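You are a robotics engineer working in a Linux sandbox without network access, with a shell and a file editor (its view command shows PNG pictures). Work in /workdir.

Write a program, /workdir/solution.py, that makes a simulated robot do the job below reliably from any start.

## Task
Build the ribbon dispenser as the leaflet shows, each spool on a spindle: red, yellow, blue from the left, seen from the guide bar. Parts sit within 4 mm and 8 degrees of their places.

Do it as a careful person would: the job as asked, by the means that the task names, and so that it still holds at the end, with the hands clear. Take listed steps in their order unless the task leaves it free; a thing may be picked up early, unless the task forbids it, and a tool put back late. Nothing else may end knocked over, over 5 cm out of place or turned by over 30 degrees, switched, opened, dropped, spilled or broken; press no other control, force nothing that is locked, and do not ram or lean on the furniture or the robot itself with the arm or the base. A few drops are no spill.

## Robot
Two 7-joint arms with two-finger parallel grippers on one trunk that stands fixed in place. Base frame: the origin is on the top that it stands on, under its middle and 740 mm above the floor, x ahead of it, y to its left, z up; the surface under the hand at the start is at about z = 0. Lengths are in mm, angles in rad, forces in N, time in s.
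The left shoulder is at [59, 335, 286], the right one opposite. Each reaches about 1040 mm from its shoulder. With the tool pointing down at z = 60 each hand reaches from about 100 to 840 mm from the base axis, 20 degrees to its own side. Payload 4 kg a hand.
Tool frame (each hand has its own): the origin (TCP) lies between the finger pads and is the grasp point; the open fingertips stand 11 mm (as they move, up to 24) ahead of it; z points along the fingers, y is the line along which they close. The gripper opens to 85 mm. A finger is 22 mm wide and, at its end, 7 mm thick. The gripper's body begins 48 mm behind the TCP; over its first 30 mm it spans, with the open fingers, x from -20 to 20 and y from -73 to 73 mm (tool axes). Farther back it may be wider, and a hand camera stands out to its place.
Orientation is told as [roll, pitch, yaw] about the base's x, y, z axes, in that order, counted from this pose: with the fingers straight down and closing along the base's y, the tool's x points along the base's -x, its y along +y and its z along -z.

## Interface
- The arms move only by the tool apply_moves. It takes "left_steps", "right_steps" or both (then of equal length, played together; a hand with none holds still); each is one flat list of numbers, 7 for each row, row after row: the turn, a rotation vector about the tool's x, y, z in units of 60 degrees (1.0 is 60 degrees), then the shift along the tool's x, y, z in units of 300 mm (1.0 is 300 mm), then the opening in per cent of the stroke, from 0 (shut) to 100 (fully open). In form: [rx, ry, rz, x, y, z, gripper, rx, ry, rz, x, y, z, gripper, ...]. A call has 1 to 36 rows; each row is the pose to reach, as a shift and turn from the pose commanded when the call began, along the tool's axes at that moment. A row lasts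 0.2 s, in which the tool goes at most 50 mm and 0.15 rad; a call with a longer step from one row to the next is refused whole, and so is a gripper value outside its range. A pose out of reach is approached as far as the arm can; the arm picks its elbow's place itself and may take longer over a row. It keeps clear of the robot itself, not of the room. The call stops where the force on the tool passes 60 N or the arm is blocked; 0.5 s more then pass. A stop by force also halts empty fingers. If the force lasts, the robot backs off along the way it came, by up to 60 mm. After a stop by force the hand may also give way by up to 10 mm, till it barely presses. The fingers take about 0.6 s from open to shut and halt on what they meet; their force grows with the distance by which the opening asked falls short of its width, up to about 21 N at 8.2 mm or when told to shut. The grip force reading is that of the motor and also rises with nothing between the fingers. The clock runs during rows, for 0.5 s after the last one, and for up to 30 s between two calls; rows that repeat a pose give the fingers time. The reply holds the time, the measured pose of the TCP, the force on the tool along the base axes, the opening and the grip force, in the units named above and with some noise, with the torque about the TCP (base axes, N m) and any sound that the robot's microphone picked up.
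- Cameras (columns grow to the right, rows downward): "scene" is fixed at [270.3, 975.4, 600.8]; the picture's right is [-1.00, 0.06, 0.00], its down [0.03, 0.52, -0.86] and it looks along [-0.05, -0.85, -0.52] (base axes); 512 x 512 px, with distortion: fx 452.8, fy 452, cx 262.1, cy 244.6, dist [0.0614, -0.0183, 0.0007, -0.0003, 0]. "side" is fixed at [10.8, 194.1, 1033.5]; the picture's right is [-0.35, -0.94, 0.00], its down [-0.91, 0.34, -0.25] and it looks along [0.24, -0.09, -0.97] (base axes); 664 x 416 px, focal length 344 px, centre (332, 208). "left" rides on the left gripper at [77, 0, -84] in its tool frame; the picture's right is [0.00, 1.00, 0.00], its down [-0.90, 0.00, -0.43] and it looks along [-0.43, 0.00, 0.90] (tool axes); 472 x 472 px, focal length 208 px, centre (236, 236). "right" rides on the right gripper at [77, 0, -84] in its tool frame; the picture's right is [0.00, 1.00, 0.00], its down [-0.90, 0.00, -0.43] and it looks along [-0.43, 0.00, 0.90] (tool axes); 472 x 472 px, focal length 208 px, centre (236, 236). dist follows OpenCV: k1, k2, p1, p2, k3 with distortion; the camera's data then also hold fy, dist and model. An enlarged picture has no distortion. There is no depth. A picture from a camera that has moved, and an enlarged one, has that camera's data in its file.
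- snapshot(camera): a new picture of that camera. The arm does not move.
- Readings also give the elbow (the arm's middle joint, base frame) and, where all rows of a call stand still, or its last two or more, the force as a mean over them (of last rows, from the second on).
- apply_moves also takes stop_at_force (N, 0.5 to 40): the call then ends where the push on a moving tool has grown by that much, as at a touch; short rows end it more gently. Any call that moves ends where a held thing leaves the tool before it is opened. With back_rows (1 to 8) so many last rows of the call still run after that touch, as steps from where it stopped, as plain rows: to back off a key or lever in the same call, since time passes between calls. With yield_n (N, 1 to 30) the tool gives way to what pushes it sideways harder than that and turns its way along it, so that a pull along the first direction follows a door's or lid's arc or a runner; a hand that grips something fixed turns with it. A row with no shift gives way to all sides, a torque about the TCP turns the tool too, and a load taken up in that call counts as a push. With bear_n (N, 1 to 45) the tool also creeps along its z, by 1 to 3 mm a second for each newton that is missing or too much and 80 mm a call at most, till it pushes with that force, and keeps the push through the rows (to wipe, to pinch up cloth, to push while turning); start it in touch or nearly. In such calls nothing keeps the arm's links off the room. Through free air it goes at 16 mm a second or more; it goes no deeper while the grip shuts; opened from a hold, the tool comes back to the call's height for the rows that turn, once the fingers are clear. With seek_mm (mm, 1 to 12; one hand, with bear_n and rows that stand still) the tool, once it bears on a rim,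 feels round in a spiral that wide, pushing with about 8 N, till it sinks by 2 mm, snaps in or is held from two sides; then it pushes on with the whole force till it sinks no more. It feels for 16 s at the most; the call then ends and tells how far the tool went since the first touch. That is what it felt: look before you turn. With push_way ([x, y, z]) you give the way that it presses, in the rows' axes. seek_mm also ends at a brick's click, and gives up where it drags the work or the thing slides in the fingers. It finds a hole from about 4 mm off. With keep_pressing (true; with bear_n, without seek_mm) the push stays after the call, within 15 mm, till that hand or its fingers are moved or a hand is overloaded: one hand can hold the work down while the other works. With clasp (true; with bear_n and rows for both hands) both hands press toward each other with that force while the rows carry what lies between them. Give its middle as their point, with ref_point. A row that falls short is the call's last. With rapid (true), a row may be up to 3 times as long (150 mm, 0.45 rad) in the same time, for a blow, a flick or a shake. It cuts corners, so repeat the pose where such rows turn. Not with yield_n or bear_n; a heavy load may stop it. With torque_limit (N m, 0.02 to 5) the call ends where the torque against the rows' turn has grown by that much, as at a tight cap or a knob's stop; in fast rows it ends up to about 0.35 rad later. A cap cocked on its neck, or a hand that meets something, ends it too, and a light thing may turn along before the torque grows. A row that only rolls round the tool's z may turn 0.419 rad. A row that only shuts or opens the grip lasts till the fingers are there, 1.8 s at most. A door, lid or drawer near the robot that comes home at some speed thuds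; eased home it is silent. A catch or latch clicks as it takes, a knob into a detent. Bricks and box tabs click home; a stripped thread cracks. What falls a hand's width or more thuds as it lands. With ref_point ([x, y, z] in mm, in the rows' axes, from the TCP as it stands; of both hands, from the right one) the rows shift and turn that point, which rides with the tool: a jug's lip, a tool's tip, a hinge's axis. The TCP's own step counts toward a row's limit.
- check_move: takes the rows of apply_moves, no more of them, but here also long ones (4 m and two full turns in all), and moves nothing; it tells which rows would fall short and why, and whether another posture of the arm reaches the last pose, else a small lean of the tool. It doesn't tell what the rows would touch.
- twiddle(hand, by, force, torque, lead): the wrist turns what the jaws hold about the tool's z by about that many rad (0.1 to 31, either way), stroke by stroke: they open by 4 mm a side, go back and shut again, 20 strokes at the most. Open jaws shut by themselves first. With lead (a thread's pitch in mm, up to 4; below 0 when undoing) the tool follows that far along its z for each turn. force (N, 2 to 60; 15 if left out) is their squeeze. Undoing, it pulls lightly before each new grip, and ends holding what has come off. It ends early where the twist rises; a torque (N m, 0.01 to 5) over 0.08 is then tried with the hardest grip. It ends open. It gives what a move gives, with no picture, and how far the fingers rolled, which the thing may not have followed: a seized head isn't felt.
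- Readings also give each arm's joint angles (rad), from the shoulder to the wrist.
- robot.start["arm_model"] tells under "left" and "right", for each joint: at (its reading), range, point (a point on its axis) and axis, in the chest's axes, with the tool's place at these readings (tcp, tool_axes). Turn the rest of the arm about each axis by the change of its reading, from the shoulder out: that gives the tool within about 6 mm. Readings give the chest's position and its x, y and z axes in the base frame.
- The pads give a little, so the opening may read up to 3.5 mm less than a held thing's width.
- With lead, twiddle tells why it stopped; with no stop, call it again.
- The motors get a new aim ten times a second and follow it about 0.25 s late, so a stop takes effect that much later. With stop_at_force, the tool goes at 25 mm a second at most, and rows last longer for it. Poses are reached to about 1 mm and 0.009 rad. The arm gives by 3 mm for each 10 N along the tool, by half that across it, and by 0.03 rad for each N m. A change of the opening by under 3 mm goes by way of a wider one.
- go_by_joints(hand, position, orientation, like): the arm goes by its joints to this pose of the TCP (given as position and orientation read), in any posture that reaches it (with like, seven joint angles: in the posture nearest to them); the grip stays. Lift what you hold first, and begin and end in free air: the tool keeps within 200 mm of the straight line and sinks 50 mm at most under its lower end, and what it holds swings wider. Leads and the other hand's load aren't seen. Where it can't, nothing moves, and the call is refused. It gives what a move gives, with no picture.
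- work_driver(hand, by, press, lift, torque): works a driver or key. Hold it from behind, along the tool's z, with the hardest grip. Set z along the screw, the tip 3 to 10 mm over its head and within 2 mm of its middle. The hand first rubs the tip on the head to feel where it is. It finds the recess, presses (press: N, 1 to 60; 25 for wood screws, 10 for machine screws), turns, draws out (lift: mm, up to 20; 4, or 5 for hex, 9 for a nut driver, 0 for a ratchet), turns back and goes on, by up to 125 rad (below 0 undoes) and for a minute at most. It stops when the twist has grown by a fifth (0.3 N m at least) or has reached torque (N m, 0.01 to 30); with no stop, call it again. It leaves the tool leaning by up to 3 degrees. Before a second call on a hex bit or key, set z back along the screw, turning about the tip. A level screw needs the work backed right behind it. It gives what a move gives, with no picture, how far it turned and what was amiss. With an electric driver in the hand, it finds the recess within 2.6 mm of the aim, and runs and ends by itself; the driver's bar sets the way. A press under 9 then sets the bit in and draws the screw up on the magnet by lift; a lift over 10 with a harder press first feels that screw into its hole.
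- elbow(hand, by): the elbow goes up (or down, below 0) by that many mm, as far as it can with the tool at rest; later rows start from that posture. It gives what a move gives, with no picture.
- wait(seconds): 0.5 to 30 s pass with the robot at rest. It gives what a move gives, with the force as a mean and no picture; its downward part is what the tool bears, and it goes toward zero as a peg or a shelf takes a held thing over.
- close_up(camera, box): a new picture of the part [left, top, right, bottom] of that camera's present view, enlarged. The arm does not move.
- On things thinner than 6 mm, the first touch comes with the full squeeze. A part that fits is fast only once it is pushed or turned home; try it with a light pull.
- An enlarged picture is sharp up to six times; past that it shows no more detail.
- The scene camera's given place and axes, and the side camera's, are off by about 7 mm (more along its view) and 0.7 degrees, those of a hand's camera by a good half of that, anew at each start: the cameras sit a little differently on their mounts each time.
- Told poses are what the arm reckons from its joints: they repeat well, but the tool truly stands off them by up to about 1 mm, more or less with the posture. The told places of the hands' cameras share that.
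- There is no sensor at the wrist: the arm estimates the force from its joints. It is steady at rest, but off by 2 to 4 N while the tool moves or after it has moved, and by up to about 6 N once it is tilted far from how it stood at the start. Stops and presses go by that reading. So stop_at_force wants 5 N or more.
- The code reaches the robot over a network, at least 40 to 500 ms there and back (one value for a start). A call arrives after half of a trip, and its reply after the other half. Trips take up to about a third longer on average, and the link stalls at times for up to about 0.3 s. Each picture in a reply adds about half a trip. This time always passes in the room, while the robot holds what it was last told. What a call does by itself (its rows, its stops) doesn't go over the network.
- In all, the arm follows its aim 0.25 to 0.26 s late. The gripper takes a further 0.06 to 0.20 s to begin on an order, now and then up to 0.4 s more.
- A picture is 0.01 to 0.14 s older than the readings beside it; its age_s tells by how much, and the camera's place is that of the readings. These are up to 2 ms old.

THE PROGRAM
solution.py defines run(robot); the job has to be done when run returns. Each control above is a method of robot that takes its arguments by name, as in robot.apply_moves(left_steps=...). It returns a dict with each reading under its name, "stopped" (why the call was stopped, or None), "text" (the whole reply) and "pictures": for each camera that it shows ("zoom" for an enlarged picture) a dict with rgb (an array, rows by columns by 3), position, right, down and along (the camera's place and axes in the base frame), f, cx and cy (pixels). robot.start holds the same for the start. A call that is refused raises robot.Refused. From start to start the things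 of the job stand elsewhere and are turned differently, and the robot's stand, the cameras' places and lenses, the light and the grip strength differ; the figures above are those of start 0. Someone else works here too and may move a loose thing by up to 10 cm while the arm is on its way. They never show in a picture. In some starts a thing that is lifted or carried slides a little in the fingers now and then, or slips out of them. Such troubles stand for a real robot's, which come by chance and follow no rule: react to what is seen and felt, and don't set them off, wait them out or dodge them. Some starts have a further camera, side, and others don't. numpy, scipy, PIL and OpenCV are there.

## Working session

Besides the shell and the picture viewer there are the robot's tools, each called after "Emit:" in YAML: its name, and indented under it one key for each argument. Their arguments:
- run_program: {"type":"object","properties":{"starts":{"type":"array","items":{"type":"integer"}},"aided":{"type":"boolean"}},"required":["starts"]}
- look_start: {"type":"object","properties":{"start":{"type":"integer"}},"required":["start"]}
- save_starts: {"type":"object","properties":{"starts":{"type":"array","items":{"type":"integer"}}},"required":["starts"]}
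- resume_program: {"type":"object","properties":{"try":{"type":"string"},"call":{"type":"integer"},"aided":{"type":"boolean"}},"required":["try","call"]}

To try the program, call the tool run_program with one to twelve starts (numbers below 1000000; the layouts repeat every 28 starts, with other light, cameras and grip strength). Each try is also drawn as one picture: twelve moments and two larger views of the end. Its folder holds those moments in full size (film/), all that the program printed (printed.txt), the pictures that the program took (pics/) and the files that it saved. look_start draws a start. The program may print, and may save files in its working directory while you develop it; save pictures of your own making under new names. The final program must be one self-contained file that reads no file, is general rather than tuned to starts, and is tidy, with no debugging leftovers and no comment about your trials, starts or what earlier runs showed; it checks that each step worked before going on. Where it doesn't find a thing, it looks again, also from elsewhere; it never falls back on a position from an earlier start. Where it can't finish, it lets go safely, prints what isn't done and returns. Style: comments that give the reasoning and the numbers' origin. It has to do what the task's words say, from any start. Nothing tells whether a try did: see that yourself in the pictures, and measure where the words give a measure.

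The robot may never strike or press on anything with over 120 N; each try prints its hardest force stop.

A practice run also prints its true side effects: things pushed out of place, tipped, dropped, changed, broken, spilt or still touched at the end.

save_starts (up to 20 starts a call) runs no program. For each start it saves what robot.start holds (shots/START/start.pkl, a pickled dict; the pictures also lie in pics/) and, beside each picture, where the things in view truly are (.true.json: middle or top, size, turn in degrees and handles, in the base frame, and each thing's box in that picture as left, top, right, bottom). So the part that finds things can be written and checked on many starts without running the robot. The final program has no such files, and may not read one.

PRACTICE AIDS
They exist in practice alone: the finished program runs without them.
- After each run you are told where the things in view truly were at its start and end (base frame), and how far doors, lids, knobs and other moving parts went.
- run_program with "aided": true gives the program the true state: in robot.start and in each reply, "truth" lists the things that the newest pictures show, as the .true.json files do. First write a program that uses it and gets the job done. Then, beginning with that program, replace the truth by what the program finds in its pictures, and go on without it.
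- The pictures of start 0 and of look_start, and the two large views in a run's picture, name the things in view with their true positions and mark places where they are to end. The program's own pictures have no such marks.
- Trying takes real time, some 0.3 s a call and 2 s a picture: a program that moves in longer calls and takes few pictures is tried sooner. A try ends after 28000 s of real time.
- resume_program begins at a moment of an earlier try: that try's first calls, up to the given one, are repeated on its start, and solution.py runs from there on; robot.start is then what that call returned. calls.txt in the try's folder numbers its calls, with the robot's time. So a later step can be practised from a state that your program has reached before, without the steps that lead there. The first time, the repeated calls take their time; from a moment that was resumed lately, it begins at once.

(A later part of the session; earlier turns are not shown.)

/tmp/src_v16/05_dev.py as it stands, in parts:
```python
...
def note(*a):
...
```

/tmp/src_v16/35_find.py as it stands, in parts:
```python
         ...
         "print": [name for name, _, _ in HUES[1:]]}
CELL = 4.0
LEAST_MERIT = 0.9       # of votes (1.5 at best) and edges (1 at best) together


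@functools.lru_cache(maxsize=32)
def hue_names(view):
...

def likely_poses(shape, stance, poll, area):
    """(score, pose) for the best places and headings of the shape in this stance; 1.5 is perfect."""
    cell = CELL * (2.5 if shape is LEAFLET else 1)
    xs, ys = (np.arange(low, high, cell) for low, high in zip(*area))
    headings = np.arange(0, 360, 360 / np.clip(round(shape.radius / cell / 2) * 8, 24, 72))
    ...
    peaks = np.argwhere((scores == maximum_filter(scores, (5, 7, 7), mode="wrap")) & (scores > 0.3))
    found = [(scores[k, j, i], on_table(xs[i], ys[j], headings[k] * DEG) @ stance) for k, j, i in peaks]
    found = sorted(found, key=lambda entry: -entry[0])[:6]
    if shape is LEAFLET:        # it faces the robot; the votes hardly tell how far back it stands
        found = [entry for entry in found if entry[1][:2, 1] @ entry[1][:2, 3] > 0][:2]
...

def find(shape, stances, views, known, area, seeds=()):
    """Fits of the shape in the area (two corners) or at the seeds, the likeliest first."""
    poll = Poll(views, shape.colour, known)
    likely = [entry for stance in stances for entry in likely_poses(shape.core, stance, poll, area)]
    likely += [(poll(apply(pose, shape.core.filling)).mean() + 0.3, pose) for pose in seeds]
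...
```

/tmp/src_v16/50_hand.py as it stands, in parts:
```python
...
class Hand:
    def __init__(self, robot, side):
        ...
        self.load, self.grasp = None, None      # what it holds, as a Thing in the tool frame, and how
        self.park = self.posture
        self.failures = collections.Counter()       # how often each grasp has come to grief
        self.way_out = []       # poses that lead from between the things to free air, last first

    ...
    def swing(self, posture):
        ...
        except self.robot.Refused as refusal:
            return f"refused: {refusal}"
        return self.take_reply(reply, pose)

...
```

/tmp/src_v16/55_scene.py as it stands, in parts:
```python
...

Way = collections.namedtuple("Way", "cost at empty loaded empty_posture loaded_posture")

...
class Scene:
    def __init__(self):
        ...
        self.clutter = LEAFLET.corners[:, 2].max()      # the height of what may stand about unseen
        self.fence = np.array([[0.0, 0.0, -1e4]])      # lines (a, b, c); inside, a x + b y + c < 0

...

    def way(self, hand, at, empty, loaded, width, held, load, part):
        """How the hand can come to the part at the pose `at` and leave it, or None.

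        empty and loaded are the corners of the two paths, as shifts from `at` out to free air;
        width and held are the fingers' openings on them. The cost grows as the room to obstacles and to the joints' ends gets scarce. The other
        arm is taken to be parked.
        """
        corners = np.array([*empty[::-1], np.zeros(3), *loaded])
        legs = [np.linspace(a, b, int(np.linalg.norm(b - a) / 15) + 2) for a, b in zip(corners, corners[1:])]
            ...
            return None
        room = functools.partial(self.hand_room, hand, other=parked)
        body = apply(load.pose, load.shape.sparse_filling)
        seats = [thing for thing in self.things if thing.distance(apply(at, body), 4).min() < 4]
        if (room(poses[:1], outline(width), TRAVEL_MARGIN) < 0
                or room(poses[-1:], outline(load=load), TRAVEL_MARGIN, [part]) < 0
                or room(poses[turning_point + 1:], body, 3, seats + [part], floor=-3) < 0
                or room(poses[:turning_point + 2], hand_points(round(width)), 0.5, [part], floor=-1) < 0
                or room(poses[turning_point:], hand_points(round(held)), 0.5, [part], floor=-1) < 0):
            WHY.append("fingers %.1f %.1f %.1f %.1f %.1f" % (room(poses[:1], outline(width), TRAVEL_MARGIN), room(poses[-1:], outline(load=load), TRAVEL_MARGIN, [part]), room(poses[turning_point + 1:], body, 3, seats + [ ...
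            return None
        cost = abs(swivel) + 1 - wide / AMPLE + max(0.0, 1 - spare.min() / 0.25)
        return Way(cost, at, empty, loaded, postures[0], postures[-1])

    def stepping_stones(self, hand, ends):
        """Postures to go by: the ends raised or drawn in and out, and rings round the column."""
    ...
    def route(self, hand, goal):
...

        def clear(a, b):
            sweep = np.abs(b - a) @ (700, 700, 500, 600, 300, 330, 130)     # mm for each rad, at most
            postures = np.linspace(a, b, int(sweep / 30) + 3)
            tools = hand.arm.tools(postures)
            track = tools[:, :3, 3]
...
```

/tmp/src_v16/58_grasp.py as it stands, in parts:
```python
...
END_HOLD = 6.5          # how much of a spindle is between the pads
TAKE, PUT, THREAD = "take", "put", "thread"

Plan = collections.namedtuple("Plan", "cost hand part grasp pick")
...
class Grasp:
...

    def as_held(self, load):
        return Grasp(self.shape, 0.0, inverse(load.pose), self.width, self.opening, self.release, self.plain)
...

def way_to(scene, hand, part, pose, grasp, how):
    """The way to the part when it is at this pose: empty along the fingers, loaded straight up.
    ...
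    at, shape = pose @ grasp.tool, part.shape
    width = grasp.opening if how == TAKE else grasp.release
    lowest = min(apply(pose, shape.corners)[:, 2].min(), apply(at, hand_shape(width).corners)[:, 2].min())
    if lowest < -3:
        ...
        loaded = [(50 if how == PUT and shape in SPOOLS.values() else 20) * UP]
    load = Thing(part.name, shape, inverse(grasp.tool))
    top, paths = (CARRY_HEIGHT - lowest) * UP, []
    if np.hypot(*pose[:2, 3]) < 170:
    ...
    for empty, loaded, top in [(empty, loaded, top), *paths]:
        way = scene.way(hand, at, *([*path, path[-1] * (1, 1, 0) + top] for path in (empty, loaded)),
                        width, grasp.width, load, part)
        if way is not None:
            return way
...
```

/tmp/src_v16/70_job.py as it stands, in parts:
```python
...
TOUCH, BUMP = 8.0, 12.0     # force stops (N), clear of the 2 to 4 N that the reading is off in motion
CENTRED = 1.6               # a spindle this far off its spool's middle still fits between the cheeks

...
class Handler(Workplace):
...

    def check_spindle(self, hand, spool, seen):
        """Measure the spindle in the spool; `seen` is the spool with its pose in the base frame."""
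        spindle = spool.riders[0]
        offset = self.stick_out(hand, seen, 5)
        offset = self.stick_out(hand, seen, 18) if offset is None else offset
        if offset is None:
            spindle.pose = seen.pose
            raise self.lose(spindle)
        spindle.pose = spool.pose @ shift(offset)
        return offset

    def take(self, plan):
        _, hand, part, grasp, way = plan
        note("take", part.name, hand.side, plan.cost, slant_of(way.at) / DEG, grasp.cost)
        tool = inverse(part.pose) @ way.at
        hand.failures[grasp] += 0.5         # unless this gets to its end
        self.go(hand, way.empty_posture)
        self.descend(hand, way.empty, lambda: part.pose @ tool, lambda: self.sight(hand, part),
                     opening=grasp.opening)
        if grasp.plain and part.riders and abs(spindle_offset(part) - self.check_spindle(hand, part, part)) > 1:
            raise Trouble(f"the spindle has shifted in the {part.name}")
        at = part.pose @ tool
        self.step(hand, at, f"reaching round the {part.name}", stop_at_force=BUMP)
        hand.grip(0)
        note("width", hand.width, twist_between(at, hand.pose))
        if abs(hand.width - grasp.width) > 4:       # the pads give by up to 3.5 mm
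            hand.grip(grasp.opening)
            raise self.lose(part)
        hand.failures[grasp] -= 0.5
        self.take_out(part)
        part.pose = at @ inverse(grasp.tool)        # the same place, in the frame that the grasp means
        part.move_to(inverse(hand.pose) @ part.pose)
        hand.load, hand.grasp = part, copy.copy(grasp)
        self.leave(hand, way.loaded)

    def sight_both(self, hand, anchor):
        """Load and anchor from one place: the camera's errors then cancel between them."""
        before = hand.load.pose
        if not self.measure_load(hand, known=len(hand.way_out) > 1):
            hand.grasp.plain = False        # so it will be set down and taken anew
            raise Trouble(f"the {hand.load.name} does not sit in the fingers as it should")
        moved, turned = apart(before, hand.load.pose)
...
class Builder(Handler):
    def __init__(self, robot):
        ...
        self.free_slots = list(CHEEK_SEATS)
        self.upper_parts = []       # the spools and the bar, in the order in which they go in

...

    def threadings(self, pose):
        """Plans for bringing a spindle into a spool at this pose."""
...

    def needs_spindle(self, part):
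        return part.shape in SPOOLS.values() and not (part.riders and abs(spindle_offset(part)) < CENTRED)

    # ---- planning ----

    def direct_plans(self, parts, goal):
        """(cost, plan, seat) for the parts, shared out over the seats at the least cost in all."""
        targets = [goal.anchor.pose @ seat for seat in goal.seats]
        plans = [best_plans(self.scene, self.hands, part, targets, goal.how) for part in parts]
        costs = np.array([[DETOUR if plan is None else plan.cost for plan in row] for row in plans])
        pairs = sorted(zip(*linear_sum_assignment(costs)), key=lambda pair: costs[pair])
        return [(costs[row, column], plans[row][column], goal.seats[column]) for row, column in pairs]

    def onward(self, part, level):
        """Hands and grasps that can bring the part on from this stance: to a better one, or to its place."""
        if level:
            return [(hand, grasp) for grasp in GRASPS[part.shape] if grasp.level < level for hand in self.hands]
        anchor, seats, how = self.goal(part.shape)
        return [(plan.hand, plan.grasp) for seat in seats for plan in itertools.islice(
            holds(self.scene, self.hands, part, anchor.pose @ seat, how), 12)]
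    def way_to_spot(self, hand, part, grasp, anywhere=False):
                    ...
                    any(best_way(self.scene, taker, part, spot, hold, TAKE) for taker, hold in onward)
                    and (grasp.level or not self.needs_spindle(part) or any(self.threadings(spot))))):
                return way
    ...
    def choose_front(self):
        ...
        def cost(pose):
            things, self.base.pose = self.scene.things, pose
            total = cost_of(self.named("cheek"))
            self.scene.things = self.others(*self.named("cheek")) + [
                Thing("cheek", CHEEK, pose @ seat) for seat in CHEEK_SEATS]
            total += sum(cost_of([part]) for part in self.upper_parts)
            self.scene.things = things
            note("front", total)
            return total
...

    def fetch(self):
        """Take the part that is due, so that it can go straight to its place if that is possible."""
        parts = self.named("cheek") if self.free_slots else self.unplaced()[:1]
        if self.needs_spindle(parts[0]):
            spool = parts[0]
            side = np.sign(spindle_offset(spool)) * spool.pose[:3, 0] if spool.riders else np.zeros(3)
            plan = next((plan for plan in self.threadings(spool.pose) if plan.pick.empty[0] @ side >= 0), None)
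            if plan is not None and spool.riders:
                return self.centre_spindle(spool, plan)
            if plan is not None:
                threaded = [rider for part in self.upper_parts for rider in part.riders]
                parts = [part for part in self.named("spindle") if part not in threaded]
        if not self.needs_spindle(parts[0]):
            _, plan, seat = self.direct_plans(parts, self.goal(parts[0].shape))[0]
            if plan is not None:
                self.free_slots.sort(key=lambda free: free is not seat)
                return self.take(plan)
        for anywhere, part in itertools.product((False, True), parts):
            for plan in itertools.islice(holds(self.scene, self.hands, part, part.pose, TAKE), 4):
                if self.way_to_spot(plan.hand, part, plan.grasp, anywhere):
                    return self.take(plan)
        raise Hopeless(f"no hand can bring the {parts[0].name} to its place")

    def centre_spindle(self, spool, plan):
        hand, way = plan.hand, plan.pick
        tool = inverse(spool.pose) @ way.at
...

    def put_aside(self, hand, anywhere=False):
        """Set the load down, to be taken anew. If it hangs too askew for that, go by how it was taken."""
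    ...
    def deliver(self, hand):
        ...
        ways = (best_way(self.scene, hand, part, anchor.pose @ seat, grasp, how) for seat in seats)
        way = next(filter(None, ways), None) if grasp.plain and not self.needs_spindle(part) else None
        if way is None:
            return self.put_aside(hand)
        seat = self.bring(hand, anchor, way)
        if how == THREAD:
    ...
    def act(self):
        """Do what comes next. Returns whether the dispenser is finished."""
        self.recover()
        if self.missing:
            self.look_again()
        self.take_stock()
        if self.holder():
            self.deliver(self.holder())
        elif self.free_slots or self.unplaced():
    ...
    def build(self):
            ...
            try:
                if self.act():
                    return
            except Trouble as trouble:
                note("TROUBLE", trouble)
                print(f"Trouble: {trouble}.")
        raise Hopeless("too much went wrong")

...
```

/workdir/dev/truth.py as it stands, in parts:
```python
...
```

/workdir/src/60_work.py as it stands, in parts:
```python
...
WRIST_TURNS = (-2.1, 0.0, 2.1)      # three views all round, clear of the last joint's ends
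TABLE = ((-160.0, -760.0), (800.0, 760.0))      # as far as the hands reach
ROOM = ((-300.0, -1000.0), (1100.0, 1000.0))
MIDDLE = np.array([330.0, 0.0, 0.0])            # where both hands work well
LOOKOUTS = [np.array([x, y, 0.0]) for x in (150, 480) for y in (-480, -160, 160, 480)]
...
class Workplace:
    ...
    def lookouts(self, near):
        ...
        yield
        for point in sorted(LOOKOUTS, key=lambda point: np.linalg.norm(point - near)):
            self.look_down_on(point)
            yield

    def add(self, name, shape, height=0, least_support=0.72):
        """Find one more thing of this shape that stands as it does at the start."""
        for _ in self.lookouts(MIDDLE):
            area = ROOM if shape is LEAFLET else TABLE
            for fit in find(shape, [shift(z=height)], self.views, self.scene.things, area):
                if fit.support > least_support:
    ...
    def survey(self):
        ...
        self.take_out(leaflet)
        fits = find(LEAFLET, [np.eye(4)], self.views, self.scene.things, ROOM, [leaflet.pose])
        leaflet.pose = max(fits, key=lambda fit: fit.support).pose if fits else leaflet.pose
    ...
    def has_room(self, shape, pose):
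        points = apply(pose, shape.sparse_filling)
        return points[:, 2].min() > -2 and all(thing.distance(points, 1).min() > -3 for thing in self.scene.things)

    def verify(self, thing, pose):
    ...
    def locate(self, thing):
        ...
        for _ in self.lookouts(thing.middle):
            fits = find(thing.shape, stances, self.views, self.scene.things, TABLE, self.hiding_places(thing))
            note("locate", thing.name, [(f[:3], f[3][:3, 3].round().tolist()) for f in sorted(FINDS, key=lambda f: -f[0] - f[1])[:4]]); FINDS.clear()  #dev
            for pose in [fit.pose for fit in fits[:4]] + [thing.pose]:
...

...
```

```bash
cd /workdir; ls runs | tail -8; cat dev/notes.sh; cat dev/env.py | head -80; d=$(ls -d runs/016*13* | head -1); echo $d; grep -v 'leg\|measure \|load free\|review' $d/notes.txt | cut -c1-170 | tail -70
```

```text
015_start13
015_start29
015_start3
015_start63
015_start92
016_start0
016_start13
016_start7
#!/bin/bash
grep -v "^\[[0-9]*\] \(leg\|park\|${2:-zzz}\)" /workdir/runs/$1*/notes.txt | sed 's/  */ /g; s/\[ /[/g' | cut -c1-${3:-220}
import sys,glob,pickle,time
sys.path.insert(0,'/workdir/dev')
for _f in sorted(glob.glob('/workdir/src/*.py')): exec(compile(open(_f).read(),_f,'exec'))
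_JOB=[None]; VERBOSE[0]=True
from truth import truth
from mont import mont
np.set_printoptions(precision=2,suppress=True,linewidth=170)
def true_things(layout):
    out=[]
    for t in truth(layout%28):
        n=t['name']; x,y,z=t['centre']; a=t['yaw']*DEG
        if n=='dispenser base': out.append(Thing('base',BASE,on_table(x,y,a)))
        elif n=='dispenser cheek': out.append(Thing('cheek',CHEEK,on_table(x,y,a)))
        elif n=='spool spindle': out.append(Thing('spindle',SPINDLE,on_table(x,y,a+np.pi/2,z)))
        elif n.endswith('ribbon spool'): c=n.split()[0]; out.append(Thing(c+' spool',SPOOLS[c],on_table(x,y,a+np.pi/2,z)))
        elif n=='guide bar': out.append(Thing('bar',BAR,on_table(x,y,a,z)))
        elif n=='spindle rest': out.append(Thing(n,SPINDLE_REST,on_table(x,y,a)))
        elif n=='spool rest': out.append(Thing(n,SPOOL_REST,on_table(x,y,a)))
        elif n=='leaflet': out.append(Thing(n,LEAFLET,on_table(x,y,a)))
        else:
            s=Shape('other'); a_,b_,c_=t['size']; s.box((-a_/2,-b_/2,0),(a_/2,b_/2,c_)); out.append(Thing(n,s,on_table(x,y,a)))
    return out
class FakeRobot:
    class Refused(Exception): pass
    def __init__(s,start): s.start=start
def load_log(run): return pickle.load(open(glob.glob(f'/workdir/runs/{run}*/log.pkl')[0],'rb'))
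def replay(log):
    """yields (index, hand or None, view)"""
    r=FakeRobot(log[0][2]); H={s:Hand(r,s) for s in('left','right')}
    H['left'].other,H['right'].other=H['right'],H['left']
    out=[]
    for i,(m,k,rep) in enumerate(log):
        if 'left_position' in rep:
            for h in H.values(): h.read(rep)
        for n,p in rep.get('pictures',{}).items():
            cam=k.get('camera',n)
            if cam in H: v=H[cam].view_of(p); v.side=cam; v.tool=H[cam].pose; v.posture=H[cam].posture; v.width=H[cam].width
            else: v=View(p,balls=np.vstack([H['left'].balls(),H['right'].balls()]),blockers=[MAST]); v.side=cam
            v.index=i; out.append(v)
    return H,out
def draw(view,things,scale=2,colour=(0,255,0),crop=None):
    im=cv2.resize(np.ascontiguousarray(view.rgb[:,:,::-1]),None,fx=scale,fy=scale,interpolation=cv2.INTER_CUBIC)
    for t in things:
        if view.depth(t.middle)<20: continue
        eye=apply(inverse(t.pose),view.eye)
        loc,_=t.shape.edge_points(eye,max(0.5,2.5/view.scale(t.middle)))
        k=~t.shape.hides(loc,eye); P=apply(t.pose,loc[k])
        for o in things:
            if o is not t and len(P): P=P[~o.hides(P,view.eye)]
        px,s=view.open_at(P)
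        for u,v in (px[s]+0.5)*scale-0.5: im[int(round(v)),int(round(u))]=colour
    if crop is not None:
        px=(view.project(crop)+.5)*scale; lo=np.clip(px.min(0)-10,0,None).astype(int); hi=(px.max(0)+10).astype(int); im=im[lo[1]:hi[1],lo[0]:hi[0]]
    return im
def plan_view(things,title='',extra=(),k=0.55):
    im=np.full((int(800*k),int(1300*k),3),255,np.uint8)
    P=lambda p:np.stack([(650-p[...,1])*k,(700-p[...,0])*k],-1).round().astype(np.int32)
    col={'red spool':(0,0,255),'yellow spool':(0,200,200),'blue spool':(255,0,0),'base':(30,60,120),'bar':(0,140,180)}
    for y in(330,-330):
        c=tuple(int(v) for v in P(np.array([60,y,0]))); cv2.circle(im,c,int(46*k),(120,120,120),-1); cv2.circle(im,c,int(242*k),(200,200,200),1)
    things=[MAST]+list(things)
    for i,t in enumerate(things):
        for c in t.shape.pieces: cv2.polylines(im,[cv2.convexHull(P(apply(t.pose,c)))],True,col.get(t.name,(0,0,0)),1)
        if t.name=='cheek': cv2.circle(im,tuple(int(v) for v in P(apply(t.pose,(0,-42,0)))),3,(0,160,0),-1); cv2.putText(im,str([u for u in things if u.name=='cheek'].index(t)),tuple(int(v)+6 for v in P(t.pose[:3,3])),0,0.4,(0,0,200),1)
    cv2.putText(im,title,(5,20),0,0.7,(0,0,0),2); return im
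SHAPES={'base':BASE,'cheek':CHEEK,'spindle':SPINDLE,'bar':BAR,'leaflet':LEAFLET,'spool rest':SPOOL_REST,'spindle rest':SPINDLE_REST,**{c+' spool':s for c,s in SPOOLS.items()}}
def load_run(run):
    log=load_log(run); st=pickle.load(open(glob.glob(f'/workdir/runs/{run}*/state.pkl')[0],'rb'))
    H,views=replay(log); views=[v for v in views if v.side in H]
    for v in views: v.camera=v.tool@st['mounts'][v.side]
    return log,st,H,views,[Thing(n,SHAPES[n],p) for n,p in st['things'] if n in SHAPES]
def builder_from(run):
    log,st,H,views,things=load_run(run)
    b=Builder(FakeRobot(log[0][2]))
    for h in b.hands: h.mount=st['mounts'][h.side]; h.park=st['parks'][h.side]; h.posture=h.park
    b.scene.fence=st['fence']; b.scene.things=things; b.base=b.named('base')[0]
    return b
runs/016_start13
[502] take yellow spool right 0.36 6. 0.
[508] stick 0.94 48 -5.56
[510] width 55.2 [ 0.08 -0.03  0.29 -0.   -0.   -0.  ]
[513] load yellow spool 0.98 622 [ 0.16 -0.29 -0.19 -0.47 -1.26  1.1 ]
[513] set down yellow spool True [190.  -0.  28.] 0.1
[515] load yellow spool 0.97 618 [ 0.01  0.01 -0.01  0.02  0.89 -0.67]
[522] take yellow spool right 0.38 0.18 0.
[528] stick 0.96 49 5.65
[530] width 54.8 [ 0.18 -0.27 -0.26  0.    0.   -0.  ]
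[533] load yellow spool 0.97 617 [-0.15  0.14  0.15  0.24  1.89  1.59]
[533] set down yellow spool True [190.   0.  28.] 6.22
[535] load yellow spool 0.99 619 [-0.01  0.    0.    0.01 -1.3   0.32]
[542] take yellow spool right 0.37 0.01 0.
[548] stick 0.56 131 4.16
[549] stick 0.93 90 6.29
[551] width 54.8 [-0.32 -0.11 -0.06 -0.   -0.    0.  ]
[554] load yellow spool 0.91 623 [-0.67 -0.28  0.13 -0.47  1.86 -0.95]
[554] set down yellow spool True [190.  -0.  28.] 5.8
[556] load yellow spool 0.9 621 [-0.05 -0.01  0.02 -0.02 -1.08  0.72]
[556] CHAOS yellow spool [189.57  -0.27 152.22] [ 0. -0.  0. -0. -0.  0.]
[559] TROUBLE lining up: the yellow spool has left the fingers
[568] locate yellow spool [((1.09, 0.86, 369), [192.0, -1.0, 28.0]), ((1.09, 0.85, 363), [192.0, -1.0, 28.0]), ((1.09, 0.85, 364), [192.0, -1.0, 28.0]), ((1.09, 0.85, 362
[577] verify yellow spool 0.87 1943 [191.25  -0.47  27.46] [-0.38  0.65 -0.47  1.49 -1.63 -9.67]
[577] take yellow spool right 0.38 0.13 0.
[583] stick 0. 0 0.
[584] stick 0. 0 0.
[584] TROUBLE the spindle is not where it should be
[593] locate spindle [((0.9, 0.62, 16), [258.0, 81.0, 21.0]), ((0.9, 0.62, 16), [258.0, 81.0, 21.0]), ((0.9, 0.62, 16), [258.0, 81.0, 21.0]), ((0.9, 0.62, 16), [258.0, 81
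[602] verify spindle 0.24 112 [257.03  77.13  21.58] [-0.97 -3.66  0.09  0.04  0.02  0.  ]
[602] anyhow [(np.float64(0.37), 366), (np.float64(0.3), 181), (np.float64(0.36), 309), (np.float64(0.37), 367), (np.float64(0.37), 364), (np.float64(0.36), 362), (np.flo
[602] verify free 0.38 367 [271.86  53.01  25.44] [ 0.01  0.81 -0.58]
[611] verify spindle 0.78 195 [185.41  -5.41  27.29] [-5.98 -5.14 -0.51  0.32 -0.35  3.34]
[611] anyhow [(np.float64(0.42), 211), (np.float64(0.42), 269), (np.float64(0.43), 226), (np.float64(0.36), 260), (np.float64(0.55), 220), (np.float64(0.45), 261), (np.fl
[611] verify free 0.42 211 [191.33 -15.22  16.31] [-0.31 -0.59  0.74]
[620] locate spindle [((0.84, 0.51, 129), [-93.0, -178.0, 6.0]), ((0.84, 0.51, 129), [-93.0, -178.0, 6.0]), ((0.87, 0.46, 179), [-93.0, -246.0, 6.0]), ((0.84, 0.49, 45), 
[629] verify spindle 0.25 475 [ -93.89 -174.99    4.87] [-0.88  3.09 -1.13  0.02  0.   11.73]
[629] anyhow [(0.0, 0), (0.0, 0), (np.float64(0.41), 153), (np.float64(0.51), 133), (0.0, 0), (0.0, 0), (0.0, 0), (0.0, 0)]
[629] verify free 0.51 133 [ -68.32 -163.79  159.65] [-0.81 -0.52  0.28]
[638] verify spindle 0.3 466 [ -93.66 -247.56    5.13] [-0.8  -1.21 -0.82  0.29 -0.    4.23]
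[638] anyhow [(np.float64(0.31), 159), (0.0, 0), (0.0, 0), (0.0, 0), (0.0, 0), (0.0, 0), (0.0, 0), (0.0, 0)]
[638] verify free 0.31 159 [ -61.31 -224.96  140.62] [-0.39 -0.81 -0.44]
[647] locate spindle [((0.92, 0.43, 333), [-94.0, -150.0, 6.0]), ((0.92, 0.42, 334), [-94.0, -150.0, 6.0]), ((0.9, 0.42, 370), [-93.0, -313.0, 6.0]), ((0.9, 0.41, 370), [
[659] verify spindle 0.34 482 [ -94.76 -155.5     3.75] [-0.82 -5.78 -1.78  0.06 -0.    0.63]
[659] anyhow [(0.0, 0), (0.0, 0), (0.0, 0), (0.0, 0), (0.0, 0), (0.0, 0), (0.0, 0), (0.0, 0)]
[659] verify free 0. 0 [ -92.23 -145.12  152.87] [ 0.25 -0.6  -0.76]
[668] verify spindle 0.17 397 [ -94.24 -316.79    5.04] [ -0.84  -3.44  -0.66  -0.03   0.   -43.47]
[668] anyhow [(np.float64(0.13), 445), (np.float64(0.1), 501), (np.float64(0.06), 447), (np.float64(0.11), 404), (np.float64(0.04), 392), (np.float64(0.09), 470), (np.flo
[668] verify free 0.13 445 [-102.2  -287.7    43.62] [-0.4   0.65  0.64]
[674] locate spindle [((0.91, 0.42, 609), [-94.0, -306.0, 5.0]), ((0.91, 0.42, 607), [-94.0, -306.0, 5.0]), ((0.92, 0.4, 487), [-94.0, -34.0, 5.0]), ((0.94, 0.37, 537), [
[683] verify spindle 0.23 481 [-94.7  -32.65   3.78] [-0.56  1.69 -1.59 -0.13 -0.   -0.33]
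[683] anyhow [(np.float64(0.22), 313), (np.float64(0.14), 257), (np.float64(0.12), 483), (np.float64(0.11), 419), (np.float64(0.11), 512), (np.float64(0.16), 438), (np.fl
[683] verify free 0.22 313 [-80.43 -39.8  104.31] [-0.29 -0.57 -0.77]
[692] verify spindle 0.29 467 [ -94.98 -125.33    2.93] [-0.87 -1.11 -2.29  0.03  0.    1.33]
[692] anyhow [(0.0, 0), (0.0, 0), (0.0, 0), (0.0, 0), (np.float64(0.31), 159), (0.0, 0), (0.0, 0), (0.0, 0)]
[692] verify free 0.31 159 [ -67.41 -145.41  158.59] [ 0.62 -0.7  -0.36]
[698] locate spindle [((0.95, 0.39, 761), [-94.0, -146.0, 5.0]), ((0.95, 0.38, 761), [-94.0, -146.0, 5.0]), ((0.92, 0.4, 483), [-94.0, -371.0, 5.0]), ((0.92, 0.4, 483), [
[707] verify spindle 0.31 324 [ -94.14 -374.46    5.07] [ 0.24 -3.93 -0.29 -0.27  0.   12.31]
[707] anyhow [(np.float64(0.21), 344), (np.float64(0.18), 361), (np.float64(0.08), 416), (np.float64(0.14), 346), (np.float64(0.08), 410), (np.float64(0.05), 369), (np.fl
[707] verify free 0.18 361 [ -92.84 -351.3     9.35] [-0.31 -0.79 -0.53]
[714] locate spindle [((0.94, 0.38, 916), [-94.0, -144.0, 5.0]), ((0.94, 0.38, 914), [-94.0, -142.0, 5.0]), ((0.94, 0.38, 875), [-94.0, -125.0, 5.0]), ((0.94, 0.37, 877),
[721] locate spindle [((0.94, 0.38, 916), [-94.0, -144.0, 5.0]), ((0.94, 0.38, 914), [-94.0, -142.0, 5.0]), ((0.94, 0.38, 875), [-94.0, -125.0, 5.0]), ((0.94, 0.37, 877),
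[728] locate spindle [((0.8, 0.67, 215), [612.0, -324.0, 22.0]), ((0.8, 0.67, 215), [612.0, -324.0, 22.0]), ((0.92, 0.47, 179), [655.0, -473.0, 6.0]), ((0.92, 0.46, 179),
[737] verify spindle 0.27 415 [ 605.63 -326.64   21.55] [-6.65 -2.19  0.01 -0.24  0.21  0.99]
[737] anyhow [(np.float64(0.34), 613), (np.float64(0.34), 616), (np.float64(0.31), 617), (np.float64(0.25), 656), (np.float64(0.34), 667), (np.float64(0.29), 655), (np.fl
[737] verify free 0.34 613 [ 612.48 -304.38   85.62] [ 0.03  0.92 -0.39]
[746] verify spindle 0.13 461 [ 652.61 -472.67    5.72] [-2.62  0.43 -0.13 -0.    0.04 -6.06]
[746] anyhow [(np.float64(0.0), 27), (0.0, 0), (0.0, 0), (0.0, 0), (0.0, 0), (0.0, 0), (0.0, 0), (0.0, 0)]
[746] verify free 0. 27 [ 637.73 -450.82  137.59] [-0.15  0.96 -0.23]
[753] locate spindle [((0.94, 0.38, 916), [-94.0, -144.0, 5.0]), ((0.94, 0.38, 914), [-94.0, -142.0, 5.0]), ((0.94, 0.38, 875), [-94.0, -125.0, 5.0]), ((0.94, 0.37, 877),
[753] END the spindle is nowhere to be seen
```

```bash
cd /workdir; cat dev/sub.py; cat > /tmp/e1.py <<'EOF'
exec(open('/workdir/dev/sub.py').read())
# ---- scene.way
sub('src/55_scene.py',
('''Way = collections.namedtuple(''','''TAKE, PUT, THREAD = "take", "put", "thread"     # what a hand comes to a part for

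Way = collections.namedtuple('''),
('''    def way(self, hand, at, empty, loaded, width, held, load, part):
        """How the hand can come to the part at the pose `at` and leave it, or None.

        empty and loaded are the corners of the two paths, as shifts from `at` out to free air;
        width and held are the fingers' openings on them. The cost grows as the room to obstacles and to the joints' ends gets scarce. The other
        arm is taken to be parked.
        """
''','''    def way(self, hand, part, grasp, how, at, empty, loaded):
        """How the hand can come to the part with its tool at the pose `at` and leave it, or None.

        empty and loaded are the corners of the two paths, as shifts from `at` out to free air.
        The cost grows as the room to obstacles and to the joints' ends gets scarce. The other
        arm is taken to be parked.
        """
'''))
between('src/55_scene.py','''        room = functools.partial(self.hand_room, hand, other=parked)
''','''        cost = abs(swivel)''','''        room = functools.partial(self.hand_room, hand, other=parked)
        load, width = Thing(part.name, part.shape, inverse(grasp.tool)), grasp.empty_width(how)
        body, own = apply(load.pose, load.shape.sparse_filling), part.family()
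        # A part may be lifted off whatever it touches, but be put only on what is made to bear it.
        seats = [thing for thing in self.things if thing.distance(apply(at, body), 4).min() < 4 and (
            how == TAKE or thing.shape.core in CARRIERS or (how == THREAD and thing.shape in ROUND))]
        if (room(poses[:1], outline(width), TRAVEL_MARGIN) < 0
                or room(poses[-1:], outline(load=load), TRAVEL_MARGIN, own) < 0
                or room(poses[turning_point:], body, 3, seats + own, floor=-7) < 0
                or room(poses[:turning_point + 2], hand_points(round(width)), 0.5, [part], floor=-1) < 0
                or room(poses[turning_point:], hand_points(round(grasp.width)), 0.5, own, floor=-1) < 0):
            WHY.append("fingers %.1f %.1f %.1f %.1f %.1f" % (room(poses[:1], outline(width), TRAVEL_MARGIN), room(poses[-1:], outline(load=load), TRAVEL_MARGIN, own), room(poses[turning_point:], body, 3, seats + own, floor=-7), room(poses[:turning_point + 2], hand_points(round(width)), 0.5, [part], floor=-1), room(poses[turning_point:], hand_points(round(grasp.width)), 0.5, own, floor=-1)))  #dev
            return None
''')
sub('src/55_scene.py',
('''        def clear(a, b):
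''','''        def clear(a, b):
            if any(np.abs(np.r_[a, b] - leg).max() < 0.1 for leg in hand.refused):
                return False
'''))
sub('src/50_hand.py',
('''        self.way_out = [] ''','''        self.refused = []       # the two postures of each leg that go_by_joints would not go
        self.way_out = [] '''),
('''            return f"refused: {refusal}"
''','''            self.refused.append(np.r_[self.posture, posture])
            return f"refused: {refusal}"
'''),
('''        self.park = self.posture
''','''        self.setbacks = 0       # how often this load has failed to get to its place
        self.park = self.posture
'''))
sub('src/58_grasp.py',
('''TAKE, PUT, THREAD = "take", "put", "thread"
''',''),
('''    def as_held(self, load):''','''    def empty_width(self, how):
        return self.opening if how == TAKE else self.release

    def as_held(self, load):'''),
('''    width = grasp.opening if how == TAKE else grasp.release
''','''    width = grasp.empty_width(how)
'''),
('''    load = Thing(part.name, shape, inverse(grasp.tool))
''',''),
('''        way = scene.way(hand, at, *([*path, path[-1] * (1, 1, 0) + top] for path in (empty, loaded)),
                        width, grasp.width, load, part)
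''','''        way = scene.way(hand, part, grasp, how, at,
                        *([*path, path[-1] * (1, 1, 0) + top] for path in (empty, loaded)))
'''),
('''def way_to(scene''','''def way_to(scene'''),
)
EOF
python3 /tmp/e1.py; grep -n "GRASPS = " -A3 src/58_grasp.py; cat dev/kin2.py; cat dev/kin.py | head -70
```

```text
def sub(p,*pairs):
    p='/workdir/src/'+p if '/' not in p else p
    s=open(p).read()
    for a,b in pairs:
        assert s.count(a)==1,(p,a,s.count(a))
        s=s.replace(a,b)
    open(p,'w').write(s)
def between(p,a,b,new):
    p='/workdir/src/'+p if '/' not in p else p
    s=open(p).read(); assert s.count(a)==1,(p,a,s.count(a)); i=s.index(a); j=s.index(b,i) if b else len(s)
    open(p,'w').write(s[:i]+new+s[j:])
119:GRASPS = {CHEEK: list(cheek_grasps()), SPINDLE: list(spindle_grasps()), BAR: list(bar_grasps()),
120-          **{shape: list(spool_grasps(shape)) for shape in SPOOLS.values()}}
121-
122-
# righting test: parts lie in random stances at random free places
src=open('/workdir/dev/kin.py').read().split("if __name__")[0]; exec(src)
VERBOSE[0]=False
def setup(seed):
    r=np.random.default_rng(seed); k=seed%28; T=true_things(k); desc=[]
    names=[['cheek','bar'],['red spool','spindle'],['bar','blue spool'],['cheek','spindle']][seed%4]
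    for n in names:
        t=[u for u in T if u.name==n][0]; S=STANCES[t.shape]; lv=[3,4,3,4,1,2][r.integers(6)] if n=='cheek' else len(S)-1
        while True:
            c=T[0].pose[:2,3] if r.random()<.5 else t.pose[:2,3]
            p=on_table(*(c+r.normal(0,90,2)),r.uniform(0,6.28))@S[lv]
            pts=apply(p,t.shape.filling)
            if p[0,3]>60 and min(np.hypot(p[0,3]-59,abs(p[1,3])-335),999)>100 and all(u.distance(pts*(1,1,0)+(0,0,4)).min()>0.5 for u in T+[MAST] if u is not t): break
        t.pose=p; desc.append('%s%d%s'%(n,lv,p[:2,3].round()))
        if n=='spindle': T=[u for u in T if u.name!='spindle' or u is t]+[u for u in T if u.name=='spindle' and u is not t]
    return k,T,desc
for seed in map(int,sys.argv[1:]):
    k,T,desc=setup(seed)
    t=time.process_time(); b=make(k,T); NOTES.clear()
    try: b.build(); res='ok'
    except Hopeless as e: res='HOPELESS '+str(e)
    print(seed,res,'%.0fs'%(time.process_time()-t),desc,*b.out,[n for n in NOTES if 'TROUBLE' in n][:2],flush=True)
# offline planning test: perfect arm, perfect eyes
exec(open('/workdir/dev/env.py').read())
import io,contextlib
class KHand(Hand):
    def follow(s,poses,opening=None,**o):
        s.opening=s.opening if opening is None else float(opening)
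        for p in poses:
            sw=np.arange(-60,61,3)*DEG; q,sl=s.arm.solve(np.tile(p,(len(sw),1,1)),sw)
            s.posture=q[np.abs(q-s.posture).max(1).argmin()]
        s.aim=s.pose=poses[-1]
        s.width=s.opening if s.opening>0 else s.expect
        return None
    def swing(s,posture):
        s.posture=posture; s.aim=s.pose=s.arm.tools(posture[None])[0]; s.legs+=1; return None
    legs=0; expect=0
    def look(s,*a,**k): return None
class KB(Builder):
    def measure(s,*a,**k): return True
    def measure_load(s,*a,**k): return True
    def stick_out(s,*a,**k): return 0.0
    def bare(s,pts): return True
    def take(s,plan):
        plan.hand.expect=plan.grasp.width
        s.out.append('%s%s%.0f(%.1f)'%(plan.part.name[:3],plan.hand.side[0].upper(),slant_of(plan.pick.at)/DEG,plan.cost)); Builder.take(s,plan)
    def set_down(s,hand,way,seen): s.out.append('DOWN%s'%(way.at@hand.load.pose)[:3,3].round()); Builder.set_down(s,hand,way,seen)
    def confirm(s,hand,part,seat):
        part.move_to(min(same_poses(part.shape, s.base.pose @ seat), key=lambda pose: apart(pose, part.pose)[1]))
    def inspect(s): pass
    def survey(s): pass
def make(k,things=None):
    st=pickle.load(open(f'/workdir/shots/{k}/start.pkl','rb'))
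    b=KB(FakeRobot(st)); b.out=[]
    for h in b.hands: h.__class__=KHand
    b.scene.things=things or true_things(k); b.scene.clutter=CLUTTER_HEIGHT; b.base=b.named('base')[0]
    b.scene.fence=np.array([[-1.,0,-75.]]) if FENCE else b.scene.fence
    b.choose_parks()
    for h in b.hands: h.swing(h.park)
    return b
FENCE=False
if __name__=='__main__':
    VERBOSE[0]=False
    for k in map(int,sys.argv[1:]):
        t=time.process_time(); b=make(k); NOTES.clear()
        try: b.build(); r='ok'
        except Hopeless as e: r='HOPELESS '+str(e)
        print(k,r,'%.0fs'%(time.process_time()-t),'legs',sum(h.legs for h in b.hands),[n.split()[-1] for n in NOTES if 'front' in n],*b.out,flush=True)
```

```bash
cd /workdir; cat > /tmp/e2.py <<'EOF'
exec(open('/workdir/dev/sub.py').read())
sub('src/35_find.py',
('''CELL = 4.0
''','''CELL = 4.0
TABLE = ((-160.0, -760.0), (800.0, 760.0))      # as far as the hands reach
ROOM = ((-300.0, -1000.0), (1100.0, 1000.0))    # where the leaflet may stand
UNFENCED = np.array([[0.0, 0.0, -1e4]])         # a fence is lines (a, b, c); inside, a x + b y + c < 0
'''),
('def likely_poses(shape, stance, poll, area):','def likely_poses(shape, stance, poll, fence):'),
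('''    cell = CELL * (2.5 if shape is LEAFLET else 1)
''','''    cell, area = (2.5 * CELL, ROOM) if shape is LEAFLET else (CELL, TABLE)
'''),
('''    found = [(scores[k, j, i], on_table(xs[i], ys[j], headings[k] * DEG) @ stance) for k, j, i in peaks]
''','''    found = [(scores[k, j, i], on_table(xs[i], ys[j], headings[k] * DEG) @ stance) for k, j, i in peaks
             if (fence @ (xs[i], ys[j], 1)).max() < -15]       # the table's edge looks like a thin part
'''),
('''def find(shape, stances, views, known, area, seeds=()):
    """Fits of the shape in the area (two corners) or at the seeds, the likeliest first."""''',
'''def find(shape, stances, views, known, seeds=(), fence=UNFENCED):
    """Fits of the shape on the table or at the seeds, the likeliest first."""'''),
('likely_poses(shape.core, stance, poll, area)]','likely_poses(shape.core, stance, poll, fence)]'),
)
sub('src/55_scene.py',
('''np.array([[0.0, 0.0, -1e4]])      # lines (a, b, c); inside, a x + b y + c < 0''','UNFENCED'))
sub('src/60_work.py',
('''TABLE = ((-160.0, -760.0), (800.0, 760.0))      # as far as the hands reach
ROOM = ((-300.0, -1000.0), (1100.0, 1000.0))
''',''),
('''            area = ROOM if shape is LEAFLET else TABLE
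''',''),
('self.views, self.scene.things, area):','self.views, self.scene.things):'),
('self.scene.things, ROOM, [leaflet.pose])','self.scene.things, [leaflet.pose])'),
('''            fits = find(thing.shape, stances, self.views, self.scene.things, TABLE, self.hiding_places(thing))
''','''            fits = find(thing.shape, stances, self.views, self.scene.things,
                        self.hiding_places(thing), self.scene.fence)
'''),
('''    def look_again(self):
        near = self.missing[0].middle
        self.views = []
''','''    def look_again(self, near):
        self.views = []
'''),
)
sub('src/58_grasp.py',
('''GRASPS = {CHEEK''','''# Not a hold: the jaws shut on both ends of a spool's spindle, and so put it in the middle.
CENTRING = Grasp(SPINDLE, 0.0, pinch((0, 0, 0), 12, 43.5, np.pi / 2), 43.5, STROKE, STROKE)
GRASPS = {CHEEK'''))
between('src/70_job.py','''    def check_spindle(self''','''    def sight_both(self''','''    def check_spindle(self, hand, spool, seen):
        """Measure the spindle in the spool; `seen` is the spool with its pose in the base frame."""
        spindle = spool.riders[0]
        offset = self.stick_out(hand, seen, 5)
        offset = self.stick_out(hand, seen, 18) if offset is None else offset
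        camera_along = (inverse(seen.pose) @ hand.pose @ hand.mount)[0, 3]
        if offset is None and abs(camera_along) > 30:
            offset = -9 * np.sign(camera_along)     # sunk in at this end, it may stick out at the hidden one
        if offset is None:
            spindle.pose = seen.pose
            raise self.lose(spindle)
        spindle.pose = spool.pose @ shift(offset)
        return offset

    def come_to(self, plan):
        """Stop with the fingers just short of the part. Returns the tool's pose for the grasp."""
        _, hand, part, grasp, way = plan
        tool = inverse(part.pose) @ way.at
        self.go(hand, way.empty_posture)
        self.descend(hand, way.empty, lambda: part.pose @ tool, lambda: self.sight(hand, part),
                     opening=grasp.opening)
        return part.pose @ tool

    def take(self, plan):
        _, hand, part, grasp, way = plan
        note("take", part.name, hand.side, plan.cost, slant_of(way.at) / DEG, grasp.cost)
        hand.failures[grasp] += 0.5         # unless this gets to its end
        at = self.come_to(plan)
        if grasp.plain and part.riders and abs(spindle_offset(part) - self.check_spindle(hand, part, part)) > 1:
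            raise Trouble(f"the spindle has shifted in the {part.name}")
        self.step(hand, at, f"reaching round the {part.name}", stop_at_force=BUMP)
        hand.grip(0)
        note("width", hand.width, twist_between(at, hand.pose))
        if abs(hand.width - grasp.width) > 4:       # the pads give by up to 3.5 mm
            hand.grip(grasp.opening)
            raise self.lose(part)
        hand.failures[grasp] -= 0.5
        if abs(part.pose[2, 0]) > 0.5:      # no spindle stays in a bore that is steeper than 30 degrees
            part.riders = []
        self.take_out(part)
        part.pose = at @ inverse(grasp.tool)        # the same place, in the frame that the grasp means
        part.move_to(inverse(hand.pose) @ part.pose)
        hand.load, hand.grasp, hand.setbacks = part, grasp, 0
        self.leave(hand, way.loaded)

    def centre_spindle(self, plan):
        """The spindle slides in its bore sooner than the spool on what it lies on."""
        _, hand, spool, grasp, _ = plan
        note("centre", spool.name, hand.side, spindle_offset(spool))
        at = self.come_to(plan)
        above = hand.aim
        self.check_spindle(hand, spool, spool)
        self.step(hand, at, f"reaching round the {spool.name}", stop_at_force=BUMP)
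        hand.grip(grasp.width)
        hand.grip(grasp.opening)
        self.step(hand, above, "drawing back")
        self.sight(hand, spool)
        self.check_spindle(hand, spool, spool)
        self.withdraw(hand)

''')
sub('src/70_job.py',
('''            hand.grasp.plain = False        # so it will be set down and taken anew
''','''            hand.setbacks = MOST_SETBACKS
'''),
('''CENTRED = 1.6 ''','''MOST_SETBACKS = 3           # after so many a load is set down, to be taken anew
CENTRED = 1.6 '''))
between('src/70_job.py','''    def threadings(self''','''    # ---- planning''','''    def needs_spindle(self, part):
        return part.shape in SPOOLS.values() and not (part.riders and abs(spindle_offset(part)) < CENTRED)

    def due(self):
        """The shape of the part that goes in next."""
        if self.free_slots:
            return CHEEK
        part = self.unplaced()[0]
        return SPINDLE if part.shape in SPOOLS.values() and not part.riders else part.shape

    def ready(self, part):
        return part.shape is self.due() and not self.needs_spindle(part)

    def loose_parts(self):
        unplaced = self.unplaced()
        fixed = [thing for part in self.upper_parts for thing in (part.riders if part in unplaced else part.family())]
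        return [thing for thing in self.others(*fixed) if thing.shape in STANCES]

''')
sub('src/70_job.py',
('''    def onward(self''','''    def spindle_plan(self, spool, pose):
        """A plan to bring a spindle into the spool at this pose, or to centre the one in it; or None."""
        if not spool.riders:
            return next(holds(self.scene, self.hands, Thing("spindle", SPINDLE, pose), pose, THREAD), None)
        ways = [(hand, best_way(self.scene, hand, spool, pose, CENTRING, TAKE)) for hand in self.hands]
        plans = [Plan(way.cost, hand, spool, CENTRING, way) for hand, way in ways if way]
        return min(plans, key=lambda plan: plan.cost, default=None)

    def onward(self'''),
('''any(self.threadings(spot))))):''','''self.spindle_plan(part, spot)))):'''),
('''            things, self.base.pose = self.scene.things, pose
            total = cost_of(self.named("cheek"))
            self.scene.things = self.others(*self.named("cheek")) + [
                Thing("cheek", CHEEK, pose @ seat) for seat in CHEEK_SEATS]
            total += sum(cost_of([part]) for part in self.upper_parts)
            self.scene.things = things
''','''            things, self.base.pose = self.scene.things, pose
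            total = cost_of(self.named("cheek"))
            self.scene.things = self.others(*self.named("cheek"))
            self.base.shape = BASE.joined([(CHEEK, seat) for seat in CHEEK_SEATS])
            total += sum(cost_of([part]) for part in self.upper_parts)
            self.scene.things, self.base.shape = things, BASE
'''))
between('src/70_job.py','''    def fetch(self):''','''    def put_aside(self''','''    def fetch(self):
        """Take the part that is due, so that it can go straight to its place if that is possible.

        Before it comes what has fallen onto the base, or a spool that is awkward to get a spindle into.
        """
        loose = self.loose_parts()
        parts = [part for part in loose if self.base.distance(apply(part.pose, part.shape.filling), 3).min() < 3]
        if not (parts or self.free_slots) and self.needs_spindle(spool := self.unplaced()[0]):
            plan = self.spindle_plan(spool, spool.pose)
            if plan is not None and spool.riders:
                return self.centre_spindle(plan)
            parts = [spool] * (plan is None)
        parts = parts or [part for part in loose if part.shape is self.due()]
        if ready := [part for part in parts if self.ready(part)]:
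            _, plan, seat = self.direct_plans(ready, self.goal(ready[0].shape))[0]
            if plan is not None:
                self.free_slots.sort(key=lambda free: free is not seat)
                return self.take(plan)
        for anywhere, part in itertools.product((False, True), parts):
            for plan in itertools.islice(holds(self.scene, self.hands, part, part.pose, TAKE), 4):
                if self.way_to_spot(plan.hand, part, plan.grasp, anywhere):
                    return self.take(plan)
        raise Hopeless(f"no hand can bring the {parts[0].name} to its place")

''')
sub('src/70_job.py',
('''        way = next(filter(None, ways), None) if grasp.plain and not self.needs_spindle(part) else None
        if way is None:
            return self.put_aside(hand)
''','''        hopeful = grasp.plain and self.ready(part) and hand.setbacks < MOST_SETBACKS
        way = next(filter(None, ways), None) if hopeful else None
        if way is None:
            return self.put_aside(hand)
        hand.setbacks += 1      # unless this gets to its end
'''),
('''        self.recover()
        if self.missing:
            self.look_again()
''','''        self.recover()
        if self.missing:
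            self.look_again(self.missing[0].middle)
        elif self.troubles > 1:     # something may stand where it is not known to
            self.look_again(min(self.hands, key=Hand.parked).pose[:3, 3])
'''),
('''                if self.act():
                    return
            except Trouble as trouble:
''','''                if self.act():
                    return
                self.troubles = 0
            except Trouble as trouble:
                self.troubles += 1
'''),
('''        self.upper_parts = []       # the spools''','''        self.troubles = 0           # in a row
        self.upper_parts = []       # the spools'''),
)
EOF
python3 /tmp/e2.py; export OMP_NUM_THREADS=1; (python3 dev/kin.py 0 1 2 3 4 5 > /tmp/k1.txt 2>&1 &  python3 dev/kin.py 11 12 14 17 20 25 > /tmp/k2.txt 2>&1; wait); cat /tmp/k1.txt /tmp/k2.txt | cut -c1-330
```

```text
0 ok 11s legs 32 ['5.19', '4.23'] cheL0(0.3) cheL6(0.4) cheR6(0.7) cheR6(0.7) spiL0(0.3) redL0(0.0) spiL0(0.0) yelL0(0.0) spiL0(0.0) bluL0(0.0) barL0(0.8)
1 ok 18s legs 36 ['6.13', '6.36'] cheR0(0.3) cheR0(0.1) cheL0(0.3) cheR6(0.9) spiL0(0.3) redL0(0.3) spiL0(0.0) yelL0(0.7) spiL0(0.4) bluL12(1.1) barL0(0.8)
2 ok 53s legs 40 ['7.84', '8.27'] cheR0(0.3) cheR6(0.6) cheR20(1.4) cheR20(1.8) spiR0(1.1) redL0(1.7) spiR0(0.3) yelL0(0.3) spiL12(5.3) bluL0(0.3) barL0(0.8)
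3 ok 19s legs 28 ['4.54', '4.76'] cheL0(0.3) cheR0(0.5) cheR0(0.3) cheR20(1.4) spiR0(0.0) redR0(0.0) spiR0(0.0) yelR0(0.0) spiR6(0.2) bluR0(0.0) barR0(0.8)
4 ok 24s legs 32 ['9.1', '9.29'] cheR0(0.3) cheR0(0.1) cheR0(0.8) cheL0(1.1) spiL0(0.4) redL13(1.9) spiL0(0.0) yelL0(0.7) spiL0(1.0) bluR17(2.4) barR0(0.8)
5 ok 25s legs 38 ['107.72', '8.59'] cheR0(0.3) cheR0(0.0) cheR6(1.5) cheR20(1.6) spiL0(0.3) redL0(1.0) spiL0(0.0) yelL0(1.0) spiL6(0.2) bluL0(0.9) barR0(1.1)
11 ok 35s legs 38 ['10.64', '11.09'] cheR0(0.3) cheR0(0.0) cheL0(0.3) cheR0(1.5) spiR0(0.3) redR12(1.9) spiL0(0.3) yelL0(0.5) spiL0(1.0) bluL28(2.3) barR0(1.1)
12 ok 21s legs 37 ['13.06', '12.7'] cheR0(0.3) cheR0(0.0) cheL0(0.3) cheL0(0.1) spiR0(0.3) redR0(0.0) spiR0(0.0) yelL0(0.5) spiR0(1.0) bluR30(3.2) barR0(0.8)
14 ok 31s legs 35 ['12.22', '12.64'] cheL0(0.3) cheR0(0.3) cheR0(0.3) cheR0(0.7) spiL0(1.0) redL17(2.9) spiL0(0.2) yelL6(1.0) spiL0(1.6) bluL30(3.8) barR0(1.3)
17 ok 84s legs 35 ['12.32', '10.71'] cheR0(0.3) cheR0(0.1) cheR12(1.6) cheR28(2.9) spiL0(0.3) redL0(0.5) spiL0(0.0) yelL0(1.3) spiL0(0.2) bluL6(2.0) barR0(1.1)
20 ok 56s legs 43 ['10.11', '9.37'] cheR0(0.3) cheR0(0.0) cheL0(0.3) cheR12(1.9) spiL0(0.3) redL0(1.9) spiL0(0.0) yelL0(1.0) spiL0(0.4) bluL28(1.8) barR0(1.4)
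25 ok 17s legs 35 ['13.07', '13.07'] cheL0(0.3) cheL0(0.0) cheL0(0.0) cheL6(0.7) spiR0(0.3) redR0(0.0) spiR0(0.0) yelL0(0.3) spiR0(0.8) bluR28(2.1) barR0(0.8)
```

```bash
cd /workdir; cat > /tmp/e3.py <<'EOF'
exec(open('/workdir/dev/sub.py').read())
sub('src/60_work.py',
('''        points = apply(pose, shape.sparse_filling)
        return points[:, 2].min() > -2 and all(thing.distance(points, 1).min() > -3 for thing in self.scene.things)
''','''        """Whether a part could be there. Only a spindle can be inside something: its spool."""
        points = apply(pose, shape.sparse_filling)
        solid = [thing for thing in self.scene.things
                 if not (thing.shape in ROUND and carries(thing, Thing("part", shape, pose)))]
        return points[:, 2].min() > -2 and all(thing.distance(points, 1).min() > -3 for thing in solid)
'''),
('''        yield
        for point in sorted(LOOKOUTS, key=lambda point: np.linalg.norm(point - near)):
            self.look_down_on(point)
            yield
''','''        for point in [None, *sorted(LOOKOUTS, key=lambda point: np.linalg.norm(point - near))]:
            if point is not None:
                self.look_down_on(point)
            if self.views:
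                yield
'''))
sub('src/70_job.py',
('''        ways = [(hand, best_way(self.scene, hand, spool, pose, CENTRING, TAKE)) for hand in self.hands]
''','''        offset = spindle_offset(spool)
        pose = pose @ shift(offset - np.clip(offset, -15, 15))      # the jaws span no more: it takes two goes
        ways = [(hand, best_way(self.scene, hand, spool, pose, CENTRING, TAKE)) for hand in self.hands]
'''))
EOF
python3 /tmp/e3.py; python3 dev/build.py -; python3 -c "import solution"; cat dev/recorder.py; cp -r src /tmp/src_v17
```

```text
import pickle as _pickle, time as _time, traceback as _tb
class _Rec:
    def __init__(s,robot): s._r=robot; s.start=robot.start; s.Refused=robot.Refused; s.log=[('start',{},robot.start)]
    def __getattr__(s,name):
        def call(**kw):
            try: rep=getattr(s._r,name)(**kw)
            except s._r.Refused as e:
                s.log.append((name,kw,{'refused':str(e)})); raise
            s.log.append((name,kw,rep)); return rep
        return call
_REC=[None]; _JOB=[None]
def _recorded(f,robot):
    r=_Rec(robot); _REC[0]=r; t=_time.time()
    try: f(r)
    except Exception: NOTES.append(_tb.format_exc()); print(_tb.format_exc()[-700:])
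    finally:
        _pickle.dump(r.log,open('log.pkl','wb')); open('notes.txt','w').write('\n'.join(NOTES)+'\n')
        j=_JOB[0]
        if j: _pickle.dump(dict(mounts={h.side:h.mount for h in j.hands},parks={h.side:h.park for h in j.hands},fence=j.scene.fence,things=[(t.name,t.pose) for t in j.scene.things]),open('state.pkl','wb'))
        print('real s',round(_time.time()-t),'cpu',round(_time.process_time()))
```

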